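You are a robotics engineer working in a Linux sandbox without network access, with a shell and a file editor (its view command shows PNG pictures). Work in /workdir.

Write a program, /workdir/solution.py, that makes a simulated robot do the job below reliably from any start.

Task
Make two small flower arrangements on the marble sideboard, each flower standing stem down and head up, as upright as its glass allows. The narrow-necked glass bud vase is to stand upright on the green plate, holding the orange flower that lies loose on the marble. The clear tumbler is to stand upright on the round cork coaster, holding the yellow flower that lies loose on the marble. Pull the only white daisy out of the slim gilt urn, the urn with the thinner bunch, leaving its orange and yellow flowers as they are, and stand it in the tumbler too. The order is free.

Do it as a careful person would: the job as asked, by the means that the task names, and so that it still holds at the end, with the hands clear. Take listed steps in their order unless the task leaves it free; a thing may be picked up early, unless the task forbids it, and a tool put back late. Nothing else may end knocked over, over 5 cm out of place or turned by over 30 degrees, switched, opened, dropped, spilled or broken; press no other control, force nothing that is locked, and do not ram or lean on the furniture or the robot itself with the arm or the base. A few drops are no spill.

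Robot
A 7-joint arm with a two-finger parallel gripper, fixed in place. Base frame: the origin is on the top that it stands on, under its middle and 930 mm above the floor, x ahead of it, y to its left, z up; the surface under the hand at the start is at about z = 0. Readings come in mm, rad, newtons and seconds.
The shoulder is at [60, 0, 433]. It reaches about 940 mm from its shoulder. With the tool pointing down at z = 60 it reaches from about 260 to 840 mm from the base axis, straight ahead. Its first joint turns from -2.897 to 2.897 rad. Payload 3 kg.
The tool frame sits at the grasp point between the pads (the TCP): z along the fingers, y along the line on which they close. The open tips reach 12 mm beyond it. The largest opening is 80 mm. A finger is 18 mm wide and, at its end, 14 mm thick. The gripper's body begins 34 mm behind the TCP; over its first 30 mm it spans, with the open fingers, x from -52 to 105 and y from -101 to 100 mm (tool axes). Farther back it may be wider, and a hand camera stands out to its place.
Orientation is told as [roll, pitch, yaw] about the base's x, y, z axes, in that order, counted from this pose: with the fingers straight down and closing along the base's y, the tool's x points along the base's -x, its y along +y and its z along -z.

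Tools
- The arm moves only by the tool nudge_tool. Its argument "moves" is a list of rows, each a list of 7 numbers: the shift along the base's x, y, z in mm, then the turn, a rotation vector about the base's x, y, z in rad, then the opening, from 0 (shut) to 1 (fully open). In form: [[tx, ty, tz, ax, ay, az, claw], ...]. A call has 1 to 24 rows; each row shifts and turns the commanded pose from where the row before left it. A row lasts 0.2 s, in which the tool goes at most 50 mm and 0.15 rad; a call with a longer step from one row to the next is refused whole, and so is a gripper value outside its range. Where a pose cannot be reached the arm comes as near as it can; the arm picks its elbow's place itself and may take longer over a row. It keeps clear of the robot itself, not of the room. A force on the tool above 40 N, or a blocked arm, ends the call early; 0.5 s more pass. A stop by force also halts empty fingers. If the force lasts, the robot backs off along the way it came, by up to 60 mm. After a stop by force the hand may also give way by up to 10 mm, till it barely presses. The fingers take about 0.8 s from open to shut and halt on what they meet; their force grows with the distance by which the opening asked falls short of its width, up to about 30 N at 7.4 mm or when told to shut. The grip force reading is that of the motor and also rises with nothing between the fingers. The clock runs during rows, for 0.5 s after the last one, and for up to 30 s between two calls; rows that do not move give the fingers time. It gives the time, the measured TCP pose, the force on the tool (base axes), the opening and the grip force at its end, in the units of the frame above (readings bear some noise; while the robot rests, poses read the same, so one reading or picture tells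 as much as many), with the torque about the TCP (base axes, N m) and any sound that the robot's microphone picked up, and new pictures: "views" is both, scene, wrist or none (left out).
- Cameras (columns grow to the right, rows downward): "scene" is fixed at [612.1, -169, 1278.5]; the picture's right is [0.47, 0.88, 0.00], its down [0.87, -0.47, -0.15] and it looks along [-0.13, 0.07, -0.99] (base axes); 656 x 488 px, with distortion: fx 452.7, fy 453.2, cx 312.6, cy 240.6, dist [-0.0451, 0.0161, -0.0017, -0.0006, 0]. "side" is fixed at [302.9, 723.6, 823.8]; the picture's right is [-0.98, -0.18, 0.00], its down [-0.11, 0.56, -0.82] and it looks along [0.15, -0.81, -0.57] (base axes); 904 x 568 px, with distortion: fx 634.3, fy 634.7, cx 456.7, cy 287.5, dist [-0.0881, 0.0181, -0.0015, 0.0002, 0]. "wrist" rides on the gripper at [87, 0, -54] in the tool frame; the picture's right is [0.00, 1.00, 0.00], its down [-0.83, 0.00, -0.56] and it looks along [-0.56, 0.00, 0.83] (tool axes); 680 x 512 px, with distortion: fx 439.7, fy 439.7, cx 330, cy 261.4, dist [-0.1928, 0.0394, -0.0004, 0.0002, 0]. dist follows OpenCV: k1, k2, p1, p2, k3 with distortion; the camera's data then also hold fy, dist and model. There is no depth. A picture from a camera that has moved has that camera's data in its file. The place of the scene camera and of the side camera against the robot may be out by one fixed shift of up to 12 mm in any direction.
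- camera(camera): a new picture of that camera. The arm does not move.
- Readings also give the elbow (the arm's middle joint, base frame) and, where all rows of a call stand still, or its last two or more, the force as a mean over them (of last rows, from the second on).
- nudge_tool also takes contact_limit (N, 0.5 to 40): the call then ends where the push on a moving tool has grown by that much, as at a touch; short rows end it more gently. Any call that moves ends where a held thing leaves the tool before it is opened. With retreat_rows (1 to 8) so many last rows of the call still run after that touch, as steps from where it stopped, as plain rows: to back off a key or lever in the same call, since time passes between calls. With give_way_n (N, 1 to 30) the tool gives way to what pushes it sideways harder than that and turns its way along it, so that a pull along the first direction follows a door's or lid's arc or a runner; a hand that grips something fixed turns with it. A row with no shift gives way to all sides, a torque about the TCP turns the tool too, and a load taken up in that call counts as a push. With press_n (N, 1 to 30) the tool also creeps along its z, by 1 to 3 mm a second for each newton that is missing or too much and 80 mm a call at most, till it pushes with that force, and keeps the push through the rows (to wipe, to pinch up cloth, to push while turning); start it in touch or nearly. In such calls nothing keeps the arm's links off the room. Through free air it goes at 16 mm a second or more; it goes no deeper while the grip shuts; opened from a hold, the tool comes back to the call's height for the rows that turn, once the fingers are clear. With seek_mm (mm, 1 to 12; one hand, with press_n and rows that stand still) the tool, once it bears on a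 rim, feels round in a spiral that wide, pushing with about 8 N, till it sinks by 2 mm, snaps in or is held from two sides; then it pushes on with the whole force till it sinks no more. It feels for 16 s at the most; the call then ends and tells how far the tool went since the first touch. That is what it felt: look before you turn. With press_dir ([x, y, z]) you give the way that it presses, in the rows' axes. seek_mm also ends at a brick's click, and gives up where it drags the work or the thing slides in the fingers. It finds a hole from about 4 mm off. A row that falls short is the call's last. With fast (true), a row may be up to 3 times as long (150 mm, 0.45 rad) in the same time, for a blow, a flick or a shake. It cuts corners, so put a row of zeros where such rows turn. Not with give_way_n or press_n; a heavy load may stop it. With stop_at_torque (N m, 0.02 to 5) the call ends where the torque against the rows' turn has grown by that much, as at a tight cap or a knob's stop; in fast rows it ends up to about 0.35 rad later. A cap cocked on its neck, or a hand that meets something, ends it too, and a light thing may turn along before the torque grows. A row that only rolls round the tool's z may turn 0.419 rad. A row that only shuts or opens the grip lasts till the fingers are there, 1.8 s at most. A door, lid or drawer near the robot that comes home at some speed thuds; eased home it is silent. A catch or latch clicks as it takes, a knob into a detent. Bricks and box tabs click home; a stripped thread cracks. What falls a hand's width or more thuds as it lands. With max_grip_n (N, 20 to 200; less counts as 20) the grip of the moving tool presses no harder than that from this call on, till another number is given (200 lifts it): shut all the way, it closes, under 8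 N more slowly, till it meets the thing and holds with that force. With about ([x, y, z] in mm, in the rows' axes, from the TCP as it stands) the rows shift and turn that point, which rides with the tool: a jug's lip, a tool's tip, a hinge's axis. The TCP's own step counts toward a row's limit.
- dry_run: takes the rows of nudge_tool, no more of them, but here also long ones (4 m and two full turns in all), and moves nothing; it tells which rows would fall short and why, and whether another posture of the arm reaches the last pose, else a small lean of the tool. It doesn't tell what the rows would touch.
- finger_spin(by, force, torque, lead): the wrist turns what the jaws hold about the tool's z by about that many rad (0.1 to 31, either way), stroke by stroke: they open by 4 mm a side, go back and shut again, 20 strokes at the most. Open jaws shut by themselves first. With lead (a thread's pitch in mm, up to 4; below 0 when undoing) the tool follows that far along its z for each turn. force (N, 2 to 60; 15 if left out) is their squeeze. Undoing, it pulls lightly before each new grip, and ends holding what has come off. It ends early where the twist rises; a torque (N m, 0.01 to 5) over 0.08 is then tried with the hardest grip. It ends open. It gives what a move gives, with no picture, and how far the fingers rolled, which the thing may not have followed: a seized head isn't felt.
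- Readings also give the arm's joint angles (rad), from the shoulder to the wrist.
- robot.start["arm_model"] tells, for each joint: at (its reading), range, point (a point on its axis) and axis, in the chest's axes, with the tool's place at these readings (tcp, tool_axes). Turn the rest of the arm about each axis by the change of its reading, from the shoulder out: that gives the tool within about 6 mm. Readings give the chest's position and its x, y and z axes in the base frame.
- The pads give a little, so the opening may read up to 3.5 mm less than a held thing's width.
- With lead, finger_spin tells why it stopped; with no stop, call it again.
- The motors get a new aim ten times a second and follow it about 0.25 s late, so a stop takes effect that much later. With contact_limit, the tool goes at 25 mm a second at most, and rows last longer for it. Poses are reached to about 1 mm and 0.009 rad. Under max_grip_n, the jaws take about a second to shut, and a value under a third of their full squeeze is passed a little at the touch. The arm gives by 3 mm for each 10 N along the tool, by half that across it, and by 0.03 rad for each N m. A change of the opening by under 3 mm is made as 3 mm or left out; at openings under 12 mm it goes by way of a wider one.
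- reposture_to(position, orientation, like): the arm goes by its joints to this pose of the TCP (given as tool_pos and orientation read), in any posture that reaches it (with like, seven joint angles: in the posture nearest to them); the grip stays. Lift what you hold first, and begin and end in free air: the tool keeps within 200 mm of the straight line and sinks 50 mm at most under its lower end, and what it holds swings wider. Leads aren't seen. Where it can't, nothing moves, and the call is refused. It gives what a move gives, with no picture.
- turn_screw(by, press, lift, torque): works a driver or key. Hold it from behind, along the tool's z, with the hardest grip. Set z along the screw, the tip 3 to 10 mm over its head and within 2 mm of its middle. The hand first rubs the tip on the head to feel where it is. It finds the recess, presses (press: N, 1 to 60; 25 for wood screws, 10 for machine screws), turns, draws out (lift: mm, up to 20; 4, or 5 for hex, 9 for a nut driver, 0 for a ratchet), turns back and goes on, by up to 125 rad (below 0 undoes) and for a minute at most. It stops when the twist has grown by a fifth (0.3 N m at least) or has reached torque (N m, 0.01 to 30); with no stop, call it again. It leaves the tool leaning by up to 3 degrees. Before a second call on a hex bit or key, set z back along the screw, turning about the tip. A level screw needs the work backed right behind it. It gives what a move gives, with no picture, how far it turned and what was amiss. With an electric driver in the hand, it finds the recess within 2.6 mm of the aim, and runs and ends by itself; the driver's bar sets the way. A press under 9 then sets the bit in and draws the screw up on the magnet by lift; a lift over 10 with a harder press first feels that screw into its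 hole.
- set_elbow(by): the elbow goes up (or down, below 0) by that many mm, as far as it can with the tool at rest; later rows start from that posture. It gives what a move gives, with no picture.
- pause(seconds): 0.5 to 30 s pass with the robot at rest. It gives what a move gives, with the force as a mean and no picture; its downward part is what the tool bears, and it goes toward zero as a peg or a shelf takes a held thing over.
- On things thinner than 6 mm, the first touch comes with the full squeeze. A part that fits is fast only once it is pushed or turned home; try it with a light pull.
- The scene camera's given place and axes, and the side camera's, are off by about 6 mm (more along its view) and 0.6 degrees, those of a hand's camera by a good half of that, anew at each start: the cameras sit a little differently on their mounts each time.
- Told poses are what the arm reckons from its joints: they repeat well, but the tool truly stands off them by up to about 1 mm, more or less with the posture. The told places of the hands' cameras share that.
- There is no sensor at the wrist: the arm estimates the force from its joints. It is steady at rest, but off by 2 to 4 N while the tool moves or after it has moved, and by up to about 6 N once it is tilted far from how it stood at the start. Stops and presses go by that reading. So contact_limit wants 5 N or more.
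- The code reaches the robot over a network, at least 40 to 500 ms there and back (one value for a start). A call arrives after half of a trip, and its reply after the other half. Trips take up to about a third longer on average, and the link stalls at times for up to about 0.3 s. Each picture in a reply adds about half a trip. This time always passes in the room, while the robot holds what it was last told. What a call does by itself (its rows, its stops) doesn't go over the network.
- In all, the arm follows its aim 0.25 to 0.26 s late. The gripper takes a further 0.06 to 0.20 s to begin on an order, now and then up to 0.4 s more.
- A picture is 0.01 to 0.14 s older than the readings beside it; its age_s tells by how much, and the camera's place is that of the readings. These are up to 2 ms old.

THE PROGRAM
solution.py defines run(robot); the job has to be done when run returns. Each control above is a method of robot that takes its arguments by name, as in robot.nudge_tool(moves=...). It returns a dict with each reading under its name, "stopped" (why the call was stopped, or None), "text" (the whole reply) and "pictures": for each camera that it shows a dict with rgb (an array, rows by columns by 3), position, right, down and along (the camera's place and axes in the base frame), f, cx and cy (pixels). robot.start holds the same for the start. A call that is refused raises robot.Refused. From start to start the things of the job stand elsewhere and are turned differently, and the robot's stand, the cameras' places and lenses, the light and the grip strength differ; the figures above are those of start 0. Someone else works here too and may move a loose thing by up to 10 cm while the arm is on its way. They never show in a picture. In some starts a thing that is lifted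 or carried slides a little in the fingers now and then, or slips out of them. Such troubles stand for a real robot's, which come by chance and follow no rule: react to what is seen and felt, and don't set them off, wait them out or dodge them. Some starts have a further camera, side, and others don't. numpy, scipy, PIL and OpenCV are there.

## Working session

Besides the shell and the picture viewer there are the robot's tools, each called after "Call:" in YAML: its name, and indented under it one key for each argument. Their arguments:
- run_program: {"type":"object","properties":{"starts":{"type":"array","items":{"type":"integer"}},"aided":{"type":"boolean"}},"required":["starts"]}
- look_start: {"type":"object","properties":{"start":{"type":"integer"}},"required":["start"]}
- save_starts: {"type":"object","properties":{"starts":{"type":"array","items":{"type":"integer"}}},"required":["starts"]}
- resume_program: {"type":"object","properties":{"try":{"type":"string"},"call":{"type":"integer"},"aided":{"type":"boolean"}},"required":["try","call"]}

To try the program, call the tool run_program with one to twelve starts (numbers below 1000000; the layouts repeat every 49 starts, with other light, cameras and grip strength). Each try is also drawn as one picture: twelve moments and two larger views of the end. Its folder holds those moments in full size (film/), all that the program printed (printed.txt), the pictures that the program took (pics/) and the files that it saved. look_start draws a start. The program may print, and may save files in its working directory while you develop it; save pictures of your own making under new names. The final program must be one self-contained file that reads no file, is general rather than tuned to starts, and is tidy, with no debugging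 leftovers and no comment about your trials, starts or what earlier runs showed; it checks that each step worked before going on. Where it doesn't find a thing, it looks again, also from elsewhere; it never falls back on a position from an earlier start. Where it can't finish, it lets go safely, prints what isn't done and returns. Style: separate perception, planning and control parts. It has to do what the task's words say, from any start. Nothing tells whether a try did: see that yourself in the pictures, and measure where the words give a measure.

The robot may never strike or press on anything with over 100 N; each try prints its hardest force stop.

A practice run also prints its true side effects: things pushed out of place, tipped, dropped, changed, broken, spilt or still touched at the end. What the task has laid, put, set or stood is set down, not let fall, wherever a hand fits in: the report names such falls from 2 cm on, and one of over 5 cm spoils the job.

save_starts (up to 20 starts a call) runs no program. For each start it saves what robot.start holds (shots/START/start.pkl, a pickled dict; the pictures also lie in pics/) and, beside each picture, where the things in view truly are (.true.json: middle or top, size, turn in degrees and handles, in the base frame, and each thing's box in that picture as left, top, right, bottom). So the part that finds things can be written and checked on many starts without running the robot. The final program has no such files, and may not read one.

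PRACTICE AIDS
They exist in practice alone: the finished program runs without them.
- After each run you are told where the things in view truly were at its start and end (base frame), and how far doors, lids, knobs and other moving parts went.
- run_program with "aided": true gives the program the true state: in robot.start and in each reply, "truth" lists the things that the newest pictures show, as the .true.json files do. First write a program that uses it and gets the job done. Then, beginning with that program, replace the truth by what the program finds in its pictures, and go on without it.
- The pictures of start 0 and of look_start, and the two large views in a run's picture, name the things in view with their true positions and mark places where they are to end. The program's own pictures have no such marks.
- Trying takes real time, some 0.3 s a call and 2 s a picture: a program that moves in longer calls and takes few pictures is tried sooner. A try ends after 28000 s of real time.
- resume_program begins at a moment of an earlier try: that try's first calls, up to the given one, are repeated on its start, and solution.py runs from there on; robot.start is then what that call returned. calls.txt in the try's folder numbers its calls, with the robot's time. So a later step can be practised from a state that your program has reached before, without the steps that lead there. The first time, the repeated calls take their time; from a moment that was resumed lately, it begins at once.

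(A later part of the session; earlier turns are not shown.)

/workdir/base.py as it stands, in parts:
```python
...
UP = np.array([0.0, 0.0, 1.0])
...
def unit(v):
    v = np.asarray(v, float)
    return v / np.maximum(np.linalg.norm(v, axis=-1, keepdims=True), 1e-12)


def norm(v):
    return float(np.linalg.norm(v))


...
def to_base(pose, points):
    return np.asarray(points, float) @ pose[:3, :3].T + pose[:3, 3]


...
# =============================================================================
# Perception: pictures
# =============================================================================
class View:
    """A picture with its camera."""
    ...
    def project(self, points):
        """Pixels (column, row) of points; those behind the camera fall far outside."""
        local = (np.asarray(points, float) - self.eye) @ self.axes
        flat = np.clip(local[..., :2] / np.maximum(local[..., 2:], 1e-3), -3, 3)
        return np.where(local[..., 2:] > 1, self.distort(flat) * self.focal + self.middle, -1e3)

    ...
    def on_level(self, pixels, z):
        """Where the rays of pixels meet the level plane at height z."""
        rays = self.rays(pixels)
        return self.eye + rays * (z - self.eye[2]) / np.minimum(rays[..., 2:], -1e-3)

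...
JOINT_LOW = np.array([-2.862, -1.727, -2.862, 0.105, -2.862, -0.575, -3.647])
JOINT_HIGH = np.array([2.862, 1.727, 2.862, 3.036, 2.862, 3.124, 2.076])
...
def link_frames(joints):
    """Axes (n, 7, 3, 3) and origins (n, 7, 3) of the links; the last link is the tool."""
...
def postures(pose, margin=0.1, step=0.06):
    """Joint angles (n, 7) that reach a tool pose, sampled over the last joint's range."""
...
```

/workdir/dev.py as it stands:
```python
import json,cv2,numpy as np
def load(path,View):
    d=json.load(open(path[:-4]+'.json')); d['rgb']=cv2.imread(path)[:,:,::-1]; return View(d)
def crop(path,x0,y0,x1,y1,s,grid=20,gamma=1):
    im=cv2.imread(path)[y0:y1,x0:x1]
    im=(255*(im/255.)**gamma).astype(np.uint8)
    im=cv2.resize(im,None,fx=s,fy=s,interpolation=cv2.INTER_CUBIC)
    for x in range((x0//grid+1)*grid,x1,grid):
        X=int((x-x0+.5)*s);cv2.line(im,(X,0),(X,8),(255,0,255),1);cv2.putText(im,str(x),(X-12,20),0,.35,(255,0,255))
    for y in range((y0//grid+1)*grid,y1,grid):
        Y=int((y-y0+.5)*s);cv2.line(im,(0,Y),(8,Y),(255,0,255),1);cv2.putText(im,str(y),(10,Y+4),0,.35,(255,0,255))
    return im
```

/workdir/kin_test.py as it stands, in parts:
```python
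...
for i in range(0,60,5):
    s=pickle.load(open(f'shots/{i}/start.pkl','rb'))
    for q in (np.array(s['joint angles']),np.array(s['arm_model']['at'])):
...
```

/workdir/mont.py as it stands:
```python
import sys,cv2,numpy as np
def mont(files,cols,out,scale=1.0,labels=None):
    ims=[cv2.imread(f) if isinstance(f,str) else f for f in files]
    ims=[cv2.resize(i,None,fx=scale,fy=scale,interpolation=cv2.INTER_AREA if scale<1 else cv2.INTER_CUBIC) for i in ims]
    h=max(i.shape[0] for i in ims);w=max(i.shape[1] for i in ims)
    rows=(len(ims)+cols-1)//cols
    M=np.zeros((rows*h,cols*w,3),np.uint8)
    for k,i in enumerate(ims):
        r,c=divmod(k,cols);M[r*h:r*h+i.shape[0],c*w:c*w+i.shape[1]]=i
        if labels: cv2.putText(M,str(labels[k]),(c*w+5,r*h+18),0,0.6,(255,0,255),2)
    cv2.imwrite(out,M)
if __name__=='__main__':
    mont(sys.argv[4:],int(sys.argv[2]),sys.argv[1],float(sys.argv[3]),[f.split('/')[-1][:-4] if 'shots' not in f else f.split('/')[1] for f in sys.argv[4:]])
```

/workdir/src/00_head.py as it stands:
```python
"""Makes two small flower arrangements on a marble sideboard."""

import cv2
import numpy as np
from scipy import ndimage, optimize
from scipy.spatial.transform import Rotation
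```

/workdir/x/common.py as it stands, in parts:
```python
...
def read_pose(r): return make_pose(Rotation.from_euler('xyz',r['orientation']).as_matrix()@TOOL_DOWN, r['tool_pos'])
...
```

Call:
run_program:
  starts: [0]
  aided: true

```text
start 0: the program ran to its end; ended at 54 s after 27 calls; force stops 0; side effects: none; picture: runs/005_start0/film.png
truly, at the start (base frame, mm): spare silk marigold middle [480.0, 34.0, 13.0], turned 180.0 degrees; bud vase top [465.0, -167.0, 12.0], turned -162.0 degrees; bud vase middle [465.0, -167.0, 75.0], turned -162.0 degrees; side plate top [643.0, 84.0, 6.0], turned -171.0 degrees; tumbler middle [896.0, -172.0, 46.0], turned -65.0 degrees; coaster top [660.0, -156.0, 6.0], turned -75.0 degrees; silk daisy middle [238.0, -185.0, 319.0], turned -180.0 degrees; tumbler top [896.0, -172.0, 12.0], turned -65.0 degrees; spare silk marigold middle [360.0, 34.0, 13.0], turned 180.0 degrees; silk marigold middle [277.0, -307.0, 288.0], turned 180.0 degrees; silk marigold middle [331.0, -282.0, 285.0], turned 180.0 degrees; silk marigold middle [353.0, -243.0, 282.0], turned -180.0 degrees; silk marigold middle [218.0, -284.0, 283.0], turned -180.0 degrees; silk marigold middle [343.0, -176.0, 288.0], turned 180.0 degrees; silk marigold middle [192.0, -252.0, 281.0], turned 180.0 degrees; silk marigold middle [320.0, -301.0, 250.0], turned 180.0 degrees
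truly, at the end (base frame, mm): spare silk marigold middle [480.0, 34.0, 13.0], turned 180.0 degrees; bud vase top [465.0, -167.0, 12.0], turned -162.0 degrees; bud vase middle [465.0, -167.0, 75.0], turned -162.0 degrees; side plate top [643.0, 84.0, 6.0], turned -171.0 degrees; tumbler middle [896.0, -172.0, 46.0], turned -65.0 degrees; coaster top [660.0, -156.0, 6.0], turned -75.0 degrees; silk daisy middle [238.0, -185.0, 319.0], turned -180.0 degrees; tumbler top [896.0, -172.0, 12.0], turned -65.0 degrees; spare silk marigold middle [360.0, 34.0, 13.0], turned 180.0 degrees; side plate middle [643.0, 84.0, 10.0], turned -171.0 degrees; silk marigold middle [1008.0, -59.0, 275.0], turned -180.0 degrees; silk marigold middle [1019.0, -38.0, 251.0], turned -180.0 degrees; drawer key middle [740.0, 184.0, -88.0], turned to -0.0 degrees (shut 0.0, open 90.0); silk marigold middle [1044.0, -21.0, 282.0], turned 180.0 degrees; silk daisy middle [1057.0, 2.0, 251.0], turned 180.0 degrees; silk daisy middle [1012.0, -95.0, 253.0], turned -180.0 degrees
truly, parts that move: drawer key turns from 0 (shut) to 90 (open) degrees: -0 at the start, -0 to -0 on the way, -0 at the end; silver drawer ring turns from 0 (shut) to 120 (open) degrees: 0 at the start, 0 to 0 on the way, 0 at the end; silver drawer slides from 0 (shut) to 400 (open) mm: 0 at the start, 0 to 0 on the way, 0 at the end
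go [-0.02 -0.52  0.01  2.15  0.01  1.51 -0.01] dq [-0.01 -0.    0.    0.    0.   -0.   -0.  ] gap [0.768 0.003] t 2.6 None
go [ 1.2  -0.22 -0.23  2.07  0.48  0.9  -1.03] dq [-0.04  0.    0.04 -0.    0.    0.01 -0.  ] gap [0.312 0.006] t 2.8 None
go [ 1.25 -0.23 -0.29  2.08  0.46  0.89 -2.59] dq [ 0.02 -0.   -0.02  0.   -0.01 -0.    0.  ] gap [0.62  0.003] t 3.6 None
line [ 1.28 -0.23 -0.31  2.08  0.46  0.89 -2.58] dq [-0.  0.  0. -0. -0. -0.  0.] gap [1.01  0.002] None 4.6 0.2 [-2.2, -0.1, -1.1]
go [ 2.37 -0.74 -1.14  2.08 -0.44  0.88 -3.55] dq [-0.    0.01  0.   -0.    0.01 -0.   -0.  ] gap [0.616 0.002] t 3.0 None
line [ 2.37 -0.73 -1.14  2.08 -0.43  0.88 -3.55] dq [-0. -0. -0.  0.  0. -0. -0.] gap [0.424 0.002] None 23.5 0.0 [0.4, -0.8, 1.2]
go [ 0.8  -0.55 -0.46  2.38 -0.25  1.28  0.47] dq [-0.06  0.01  0.05  0.    0.03 -0.01 -0.03] gap [0.707 0.003] t 6.8 None
line [ 0.74 -0.54 -0.41  2.38 -0.22  1.27  0.44] dq [-0.  0. -0. -0.  0.  0. -0.] gap [0.374 0.002] None 79.9 0.0 [-1.1, 1.1, -1.2]
line [ 0.74 -0.46 -0.47  2.57 -0.24  1.    0.44] dq [ 0. -0. -0.  0. -0.  0.  0.] gap [0.539 0.   ] None 79.9 0.0 [0.5, -0.2, -0.6]
line [ 0.72  0.36 -0.58  2.01  0.26  0.84 -0.01] dq [-0.01  0.    0.01 -0.   -0.    0.    0.  ] gap [0.911 0.005] None 79.9 0.1 [-1.3, 1.1, -0.1]
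line [ 0.8   0.42 -0.51  1.91  0.26  0.87  0.16] dq [-0.01 -0.    0.02  0.   -0.01 -0.01  0.01] gap [0.424 0.005] None 79.9 0.1 [0.0, -0.5, -0.5]
go [ 0.09  0.3   0.02  2.25  1.96  1.1  -2.59] dq [ 0.02  0.   -0.03 -0.    0.    0.01 -0.  ] gap [0.447 0.004] t 4.6 None
line [ 0.09  0.65  0.    2.13  2.03  1.22 -2.81] dq [-0.01 -0.    0.01  0.   -0.   -0.    0.  ] gap [0.707 0.002] None 79.9 0.0 [-3.3, 1.2, 1.9]
line [ 0.1   0.3   0.01  2.25  1.96  1.11 -2.59] dq [-0. -0.  0.  0. -0. -0.  0.] gap [0.671 0.002] None 79.9 0.1 [-0.1, -0.4, 1.5]
line [ 0.22  0.2   0.07  2.35  2.85  0.83 -2.99] dq [ 0.    0.   -0.   -0.    0.01  0.   -0.  ] gap [0.583 0.003] None 79.9 0.0 [-1.7, 1.6, 1.1]
```

```bash
cd /workdir; cat > t.py <<'E'
from dev import *
from base import *
import pickle
exec(open('x/common.py').read())
from mont import mont
L=pickle.load(open('runs/005_start0/log.pkl','rb'))
ims=[]
def ortho(v,T,a,b,off=0):
    u,w=np.meshgrid(np.arange(-160,160,.4),np.arange(-300,40,.4))
    P=np.zeros(u.shape+(3,));P[...,a]=u;P[...,2]=w;P[...,b]=off
    px=v.project(to_base(T,P)).astype(np.float32)
    im=cv2.remap(v.rgb[:,:,::-1],px[...,0],px[...,1],cv2.INTER_CUBIC);im=(255*(im/255.)**.7).astype(np.uint8)
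    for g in range(-160,160,20):
        X_=int((g+160)/.4);im[::4,X_]=(255,0,255);cv2.putText(im,str(g),(X_,12),0,.4,(0,255,255))
    for g in range(-300,40,20):
        Y=int((g+300)/.4);im[Y,::4]=(255,0,255);cv2.putText(im,str(g),(0,Y),0,.4,(0,255,255))
    return im
S=[(View(r['pictures'][c]),read_pose(l),l) for c,l,r in L if c=='side']
ims=[ortho(S[0][0],S[0][1],1,0),ortho(S[1][0],S[1][1],0,1),ortho(S[2][0],S[2][1],1,0),ortho(S[3][0],S[3][1],1,0)]
mont(ims,2,'v/a.png')
mont([s[0].rgb[:,:,::-1] for s in S[4:]]+[r['pictures'][c]['rgb'][:,:,::-1] for c,l,r in L if c=='wrist'],3,'v/b.png',.7)
E
python3 t.py
```

```text
(no output)
```

View /workdir/v/a.png

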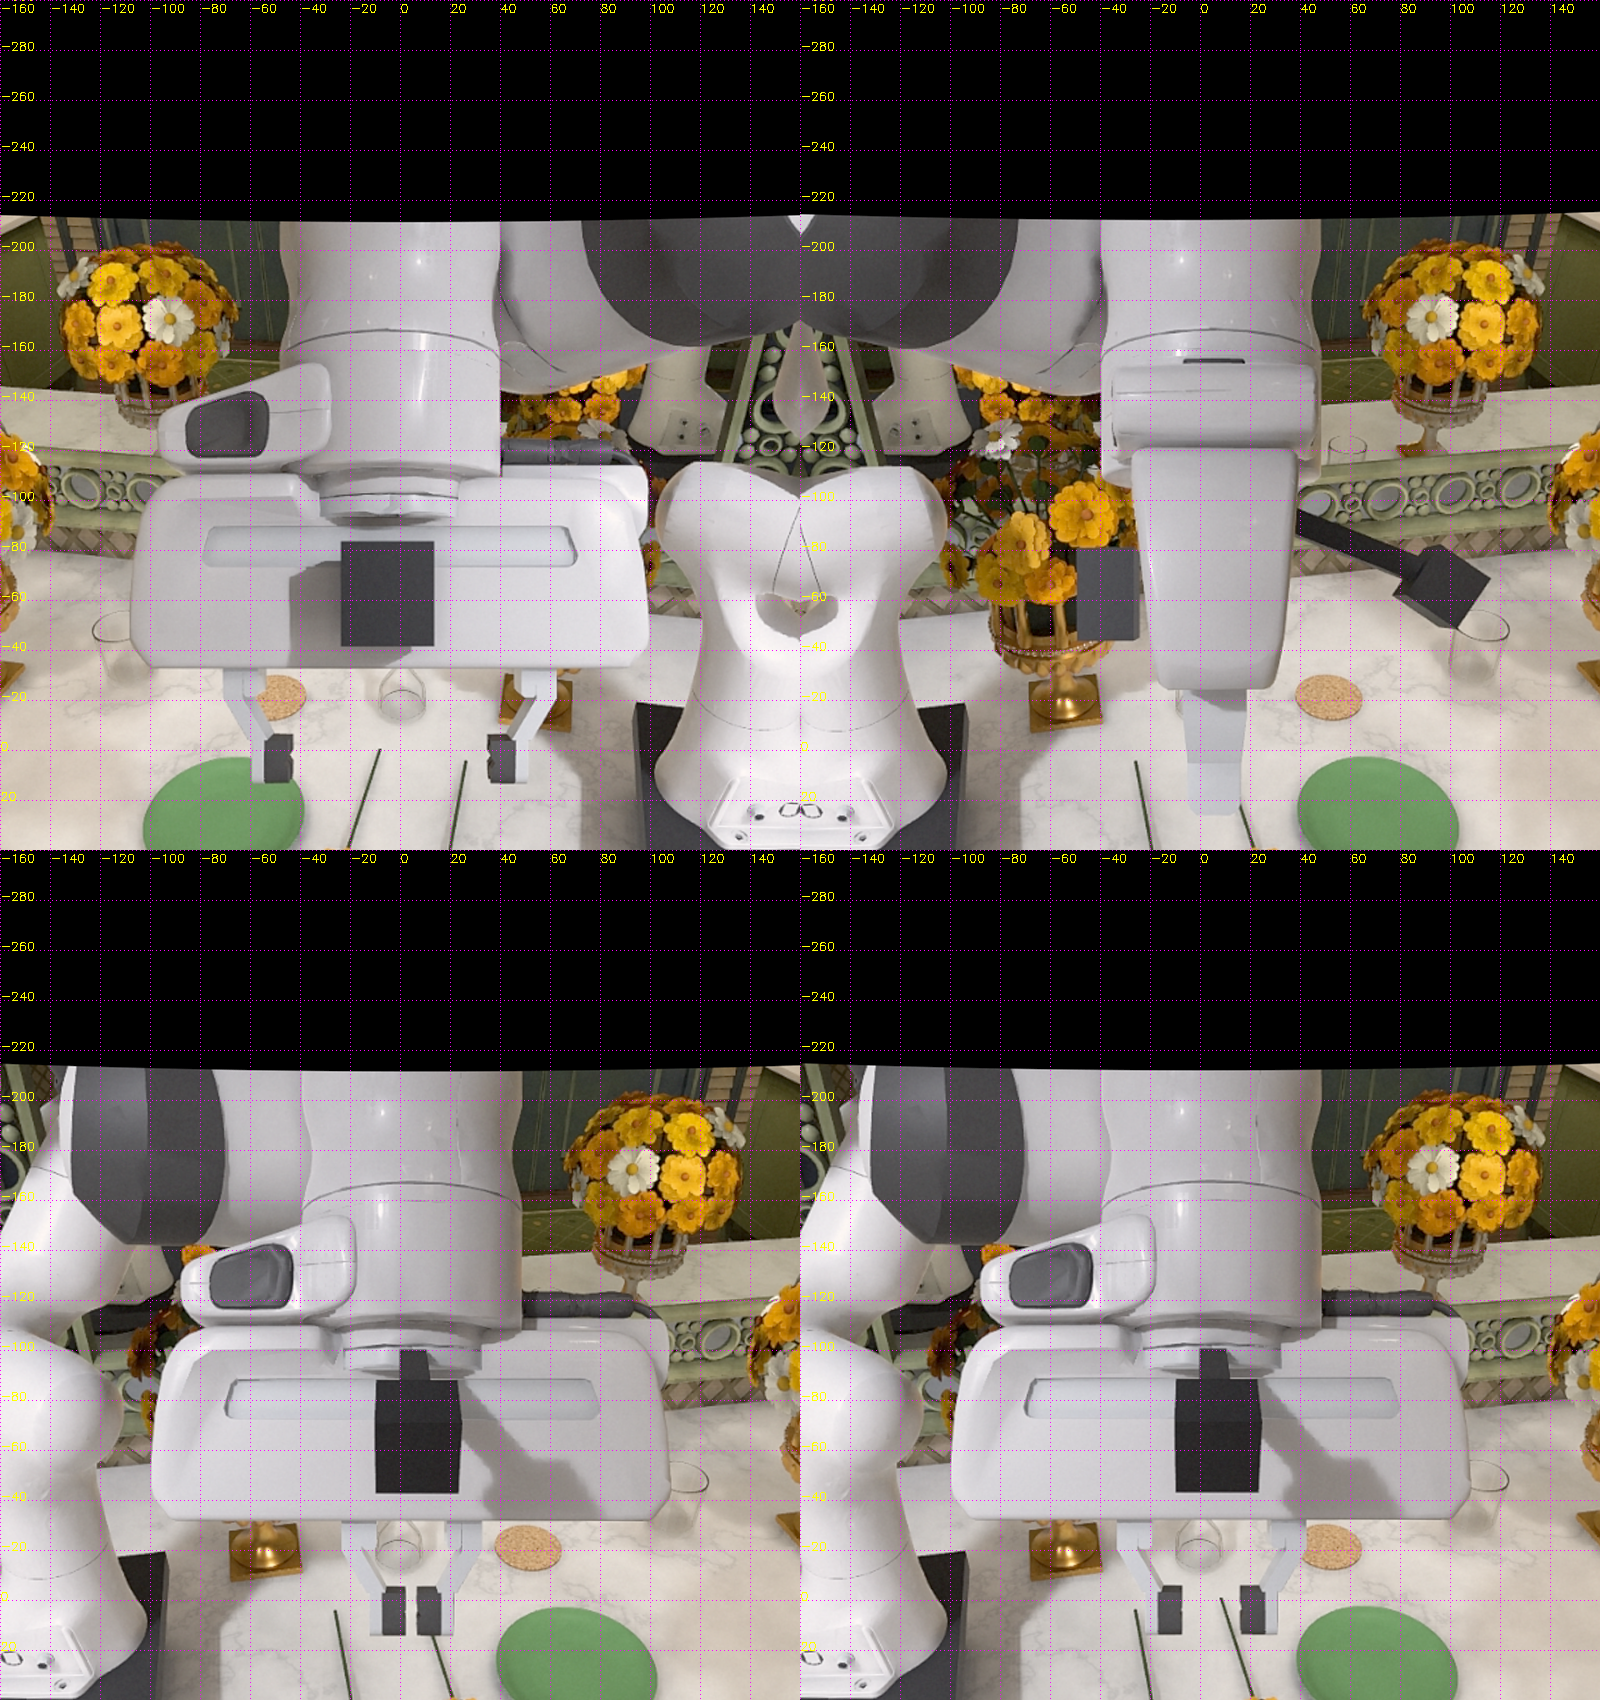

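View /workdir/v/b.png

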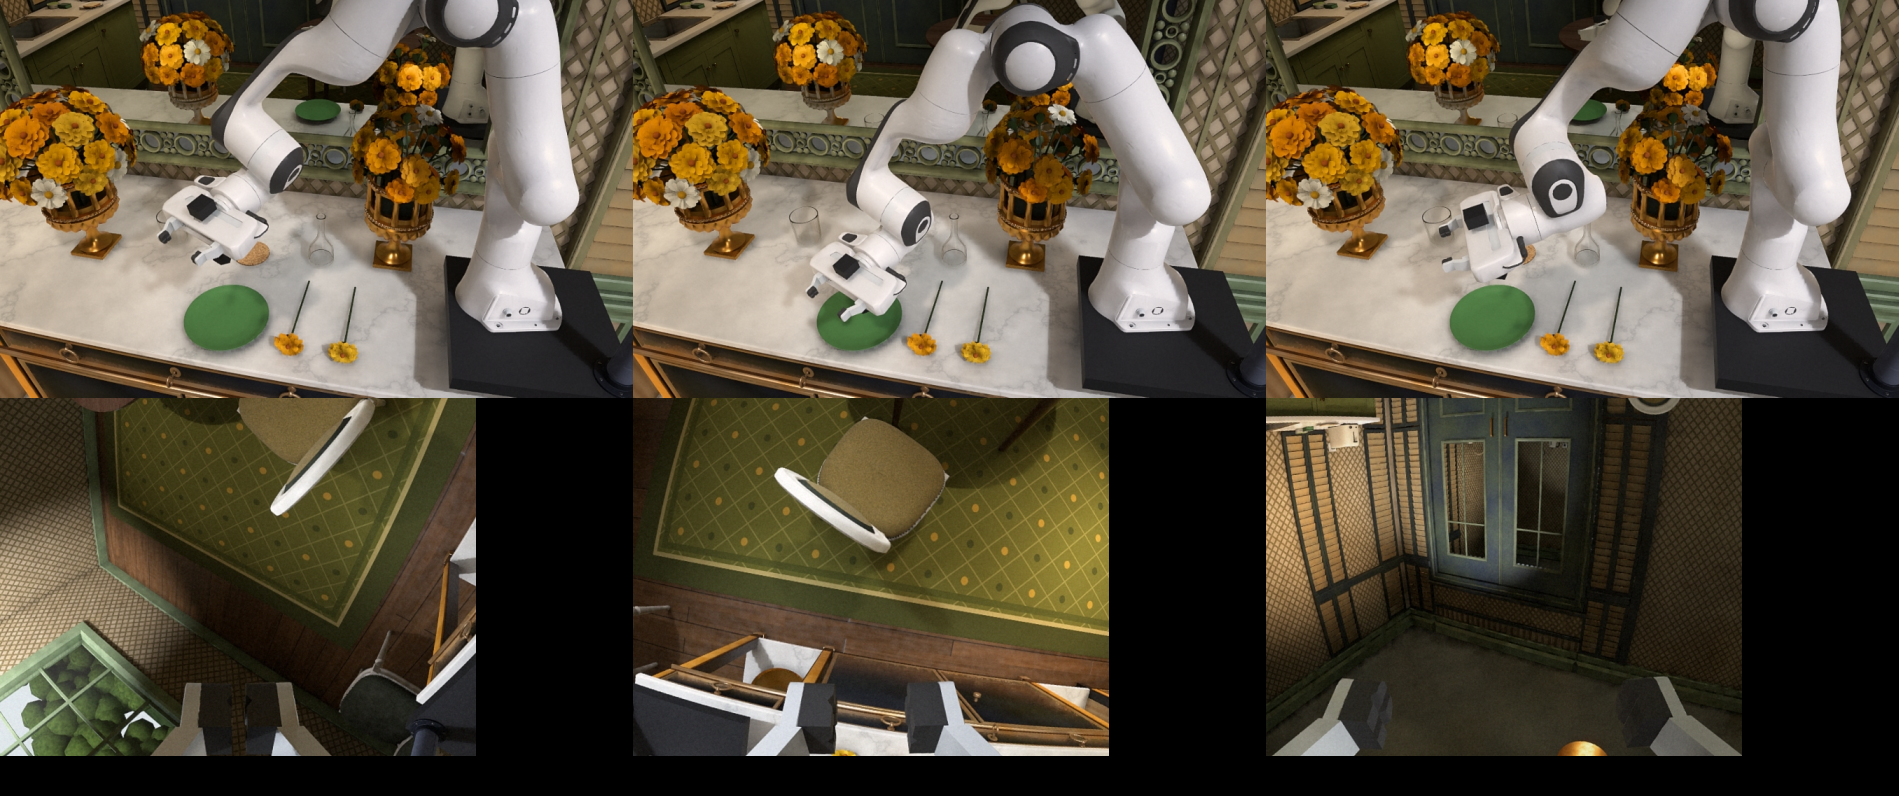

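```bash
cd /workdir; cat > t.py <<'E'
from dev import *
from base import *
import pickle
from mont import mont
def ortho(v,z,x0,x1,y0,y1,s):
    u,w=np.meshgrid(np.arange(x0,x1,s),np.arange(y1,y0,-s))
    px=v.project(np.dstack([u,w,np.full(u.shape,z)])).astype(np.float32)
    im=cv2.remap(v.rgb[:,:,::-1],px[...,0],px[...,1],cv2.INTER_CUBIC);im=(255*(im/255.)**.5).astype(np.uint8)
    for g in range(x0,x1,100):
        X_=int((g-x0)/s);im[::4,X_]=(255,0,255);cv2.putText(im,str(g),(X_,32),0,.4,(0,255,255))
    for g in range(y1,y0,-100):
        Y=int((y1-g)/s);im[Y,::4]=(255,0,255);cv2.putText(im,str(g),(0,Y),0,.4,(0,255,255))
    return im
ims=[];lab=[]
for i,c in [(0,'side'),(1,'side'),(2,'side'),(3,'side'),(4,'side'),(5,'side'),(7,'scene'),(8,'scene'),(47,'side'),(48,'scene'),(2,'scene'),(6,'scene')]:
    s=pickle.load(open(f'shots/{i}/start.pkl','rb'));ims.append(ortho(View(s['pictures'][c]),100,-400,300,-300,400,1.5));lab.append(i)
mont(ims,4,'v/a.png',1,lab)
np.set_printoptions(precision=1,suppress=True,linewidth=200)
# mirror plane from the coaster and its reflection
for i,c,px,real in [(0,'wrist',(90,256),(660,-156,6)),(0,'scene',(108,436),(660,-156,6)),(1,'side',(1105-904,222),(691,-234,6)),(1,'scene',(772-656,358),(691,-234,6))]:
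    v=View(pickle.load(open(f'shots/{i}/start.pkl','rb'))['pictures'][c]);print(i,c,v.on_level(px,6),(v.on_level(px,6)+real)/2)
E
python3 t.py
```

```text
0 wrist [ 681.  -817.9    6. ] [ 670.5 -486.9    6. ]
0 scene [ 654.5 -822.3    6. ] [ 657.2 -489.1    6. ]
1 side [ 700.7 -842.3    6. ] [ 695.9 -538.2    6. ]
1 scene [ 685.1 -819.     6. ] [ 688.1 -526.5    6. ]
```

View /workdir/v/a.png

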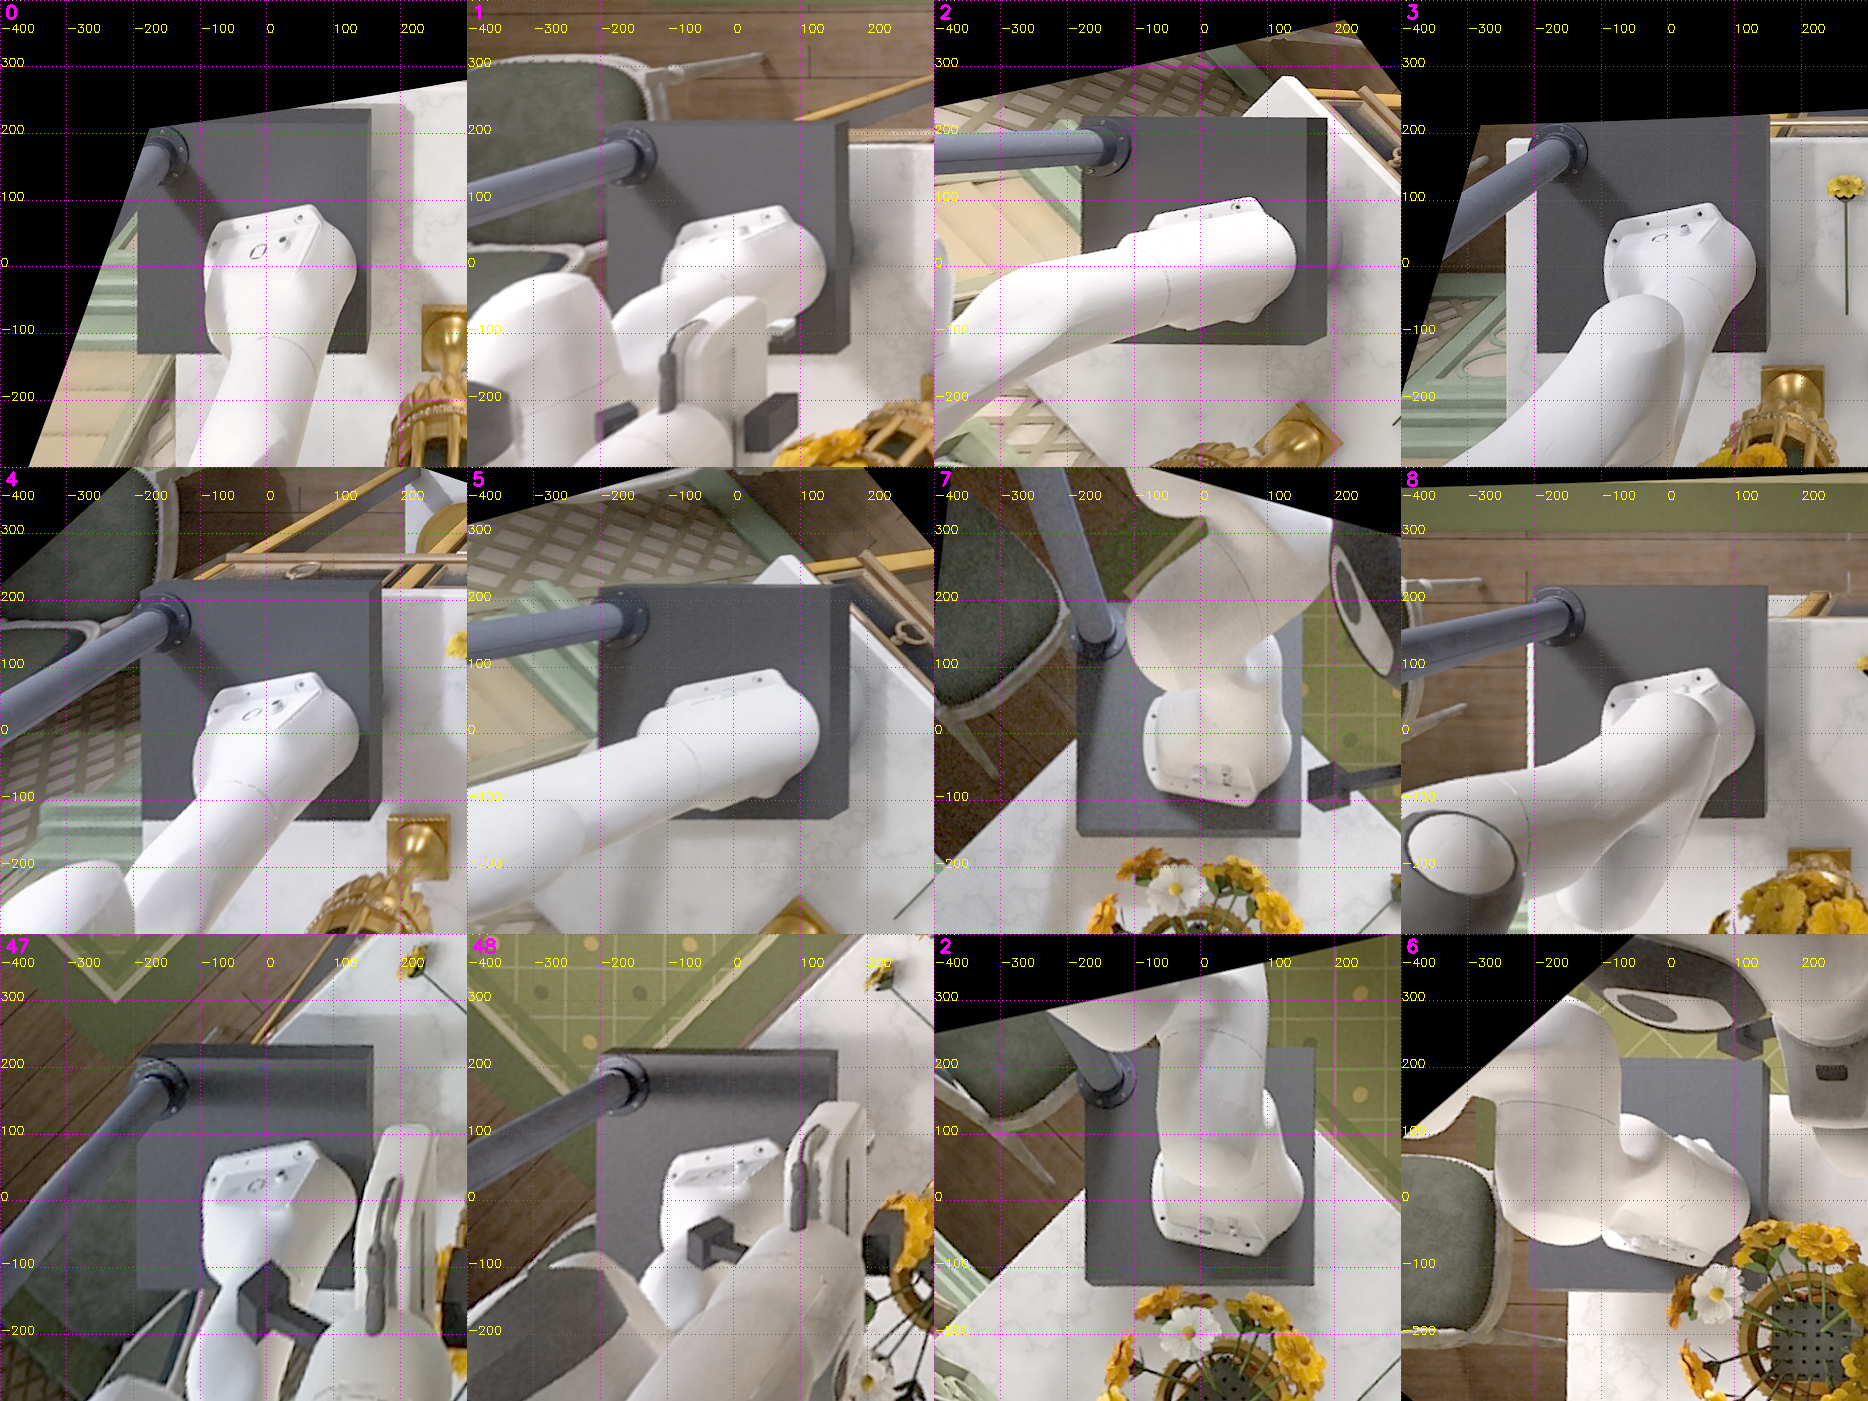

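```bash
cd /workdir; cat > src/32_room.py <<'E'
# =============================================================================
# Planning: clearance
# =============================================================================

# Balls that cover the arm: link, centre in the link's frame, radius.
ARM_BALLS = np.array([
    (0, 0, -65, 0, 66), (1, 0, 0, 65, 66), (1, 0, -60, 30, 66), (1, 0, -130, 0, 64), (1, 0, -190, 0, 62),
    (2, 0, 0, -80, 62), (2, 35, 25, -40, 62), (2, 82, 55, 0, 64),
    (3, 0, 0, 55, 64), (3, -40, 45, 25, 62), (3, -82, 100, 0, 62),
    (4, 0, 0, -235, 62), (4, 0, 30, -190, 56), (4, 0, 65, -145, 44), (4, 0, 85, -100, 38), (4, 0, 88, -55, 40),
    (4, 0, 80, 0, 58), (4, 0, 35, 0, 54),
    (5, 0, 0, 5, 54), (5, 45, 12, 0, 54), (5, 88, 38, 0, 52), (5, 88, -15, 0, 50)], float)
ARM_LINKS = ARM_BALLS[:, 0].astype(int)
TRUNK_BALLS, LIMB_BALLS, WRIST_BALLS = slice(0, 5), slice(0, 16), slice(13, None)

# Balls that cover the gripper's body and its camera, in the tool frame.
PALM_BALLS = np.array(
    [(0, y, -52, 21) for y in np.linspace(-84, 84, 7)] + [(0, y, -84, 28) for y in np.linspace(-78, 78, 5)]
    + [(-36, 0, -60, 27), (92, 0, -65, 22), (56, 0, -82, 13), (0, 0, -135, 48), (0, -62, -128, 32), (0, 75, -112, 22)])
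FULL_OPENING = 80.0
NO_LOAD = np.zeros((0, 4))

# The robot's own stand, foot and camera pole.
STAND_MIDDLE, STAND_HALF = np.array([-22.0, 42.0, 0.0]), np.array([175.0, 175.0, 102.0])
POLE_AT, POLE_RADIUS = np.array([-150.0, 170.0]), 30.0
FOOT_BALLS = np.array([(25, 0, 150, 115), (60, 0, 240, 70), (60, 0, 310, 68), (60, 0, 380, 66)], float)
CEILING = 1120.0


class Hand:
    """The gripper at some opening, with what it holds, as balls in the tool frame."""

    def __init__(self, opening=FULL_OPENING, load=NO_LOAD, near_top=False):
        half = opening / 2
        fingers = [(0, side * (half + 7), 3, 11.5) for side in (1, -1)]
        fingers += [(0, side * (half + 15), -18, 15) for side in (1, -1)]
        self.balls = np.vstack([PALM_BALLS, fingers, load])
        self.loaded = len(load) > 0
        self.top_slack = np.zeros(len(self.balls))
        self.top_slack[len(PALM_BALLS):] = 25.0 if near_top else 0.0


class Room:
    """What the arm must keep off: rings about upright axes, rods, the marble and the wall."""

    def __init__(self, rings=(), rods=(), wall=None):
        self.rings = np.array(rings, float).reshape(-1, 7)   # x, y, inner, outer, low, high, rounding
        self.rods = np.array(rods, float).reshape(-1, 7)     # one end, other end, radius
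        self.wall = wall                                     # normal into the room, offset

    def distance(self, points):
        """From points to the nearest thing that stands on the marble or behind it."""
        x, y, z = points[..., 0], points[..., 1], points[..., 2]
        nearest = CEILING - z
        if self.wall is not None:
            nearest = np.minimum(nearest, points @ self.wall[0] - self.wall[1])
        for cx, cy, inner, outer, low, high, rounding in self.rings:
            out = np.sqrt((x - cx) ** 2 + (y - cy) ** 2)
            side = out - outer if inner == 0 else np.maximum(inner - out, out - outer)
            over = np.maximum(low - z, z - high)
            gap = np.sqrt(np.maximum(side, 0) ** 2 + np.maximum(over, 0) ** 2) + np.minimum(np.maximum(side, over), 0)
            nearest = np.minimum(nearest, gap - rounding)
        for rod in self.rods:
            span, offset = rod[3:6] - rod[:3], points - rod[:3]
            part = np.clip(offset @ span / max(span @ span, 1e-6), 0, 1)
            nearest = np.minimum(nearest, np.linalg.norm(offset - part[..., None] * span, axis=-1) - rod[6])
        return nearest


def stand_distance(points):
    beyond = np.abs(points - STAND_MIDDLE) - STAND_HALF
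    box = np.linalg.norm(np.maximum(beyond, 0), axis=-1) + np.minimum(beyond.max(-1), 0)
    return np.minimum(box, np.linalg.norm(points[..., :2] - POLE_AT, axis=-1) - POLE_RADIUS)


def ball_gap(centres, radii, other_centres, other_radii):
    """The least gap between two sets of balls, for each of n postures."""
    squared = ((centres ** 2).sum(-1)[:, :, None] + (other_centres ** 2).sum(-1)[:, None, :]
               - 2 * centres @ other_centres.transpose(0, 2, 1))
    return (np.sqrt(np.maximum(squared, 0)) - radii[:, None] - other_radii).min(axis=(1, 2))


def hand_clearance(centres, room, hand):
    free = np.minimum(np.minimum(room.distance(centres), stand_distance(centres)), centres[..., 2] + hand.top_slack)
    return (free - hand.balls[:, 3]).min(axis=-1)


def clearance(joints, room, hand):
    """The free space in mm round the arm and round the hand, for each posture."""
    axes, origins = link_frames(joints)
    arm = origins[:, ARM_LINKS] + np.einsum('nkij,kj->nki', axes[:, ARM_LINKS], ARM_BALLS[:, 1:4])
    tool = origins[:, 6:7] + hand.balls[:, :3] @ axes[:, 6].transpose(0, 2, 1)
    radii, foot = ARM_BALLS[:, 4], FOOT_BALLS[None, :, :3]
    arm_free = (np.minimum(np.minimum(room.distance(arm), stand_distance(arm)), arm[..., 2]) - radii).min(axis=1)
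    arm_free = np.minimum.reduce([
        arm_free, ball_gap(arm[:, WRIST_BALLS], radii[WRIST_BALLS], arm[:, TRUNK_BALLS], radii[TRUNK_BALLS]),
        ball_gap(arm[:, WRIST_BALLS], radii[WRIST_BALLS], foot, FOOT_BALLS[:, 3])])
    hand_free = np.minimum.reduce([
        hand_clearance(tool, room, hand), ball_gap(tool, hand.balls[:, 3], foot, FOOT_BALLS[:, 3]),
        ball_gap(tool, hand.balls[:, 3], arm[:, LIMB_BALLS], radii[LIMB_BALLS] - 12)])
    return arm_free, hand_free


E
cat src/00_head.py src/10_geometry.py src/20_camera.py src/30_arm.py src/32_room.py > base.py
cat > t.py <<'E'
from dev import *
from base import *
import pickle,time
from mont import mont
ims=[]
for run in ('004','005'):
  for c,l,r in pickle.load(open(f'runs/{run}_start0/log.pkl','rb')):
    if c!='side':continue
    v=View(r['pictures'][c]);axes,origins=link_frames(np.array(l['joint angles']));h=Hand(l['opening'])
    arm = origins[:, ARM_LINKS] + np.einsum('nkij,kj->nki', axes[:, ARM_LINKS], ARM_BALLS[:, 1:4])
    tool = origins[:, 6:7] + h.balls[:, :3] @ axes[:, 6].transpose(0, 2, 1)
    im=v.rgb[:,:,::-1].copy();m=np.zeros(im.shape[:2],np.uint8)
    for p,rad in zip(np.vstack([arm[0],tool[0],FOOT_BALLS[:,:3]]),np.r_[ARM_BALLS[:,4],h.balls[:,3],FOOT_BALLS[:,3]]):
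        d=unit(p-v.eye);a=unit(np.cross(d,UP));b=np.cross(d,a);t=np.linspace(0,6.28,30)[:,None]
        cv2.fillPoly(m,[v.project(p+rad*(np.cos(t)*a+np.sin(t)*b)).round().astype(np.int32)],1)
    im[cv2.morphologyEx(m,cv2.MORPH_GRADIENT,np.ones((2,2)))>0]=(255,0,255);ims.append(im)
    print(np.round(clearance(np.array(l['joint angles']),Room(),h),0).ravel())
mont([ims[k] for k in (1,3,4,5,13,15)],2,'v/a.png')
Q=np.random.uniform(JOINT_LOW,JOINT_HIGH,(300,7));R=Room([[300,0,0,50,0,100,5]]*10,[[0,0,0,1,1,1,1]]*4,(np.array([0,1,0.]),-400))
t=time.time();clearance(Q,R,Hand());print(time.time()-t)
E
python3 t.py
```

```text
[ 73. 108.]
[138. 113.]
[80. 52.]
[58. 98.]
[124. 114.]
[115. 112.]
[57. 83.]
[83. 81.]
[98. 65.]
[112. 103.]
[115. 114.]
[176.  99.]
[176.  99.]
[133. 113.]
[134.  88.]
[127. 114.]
0.007091999053955078
```

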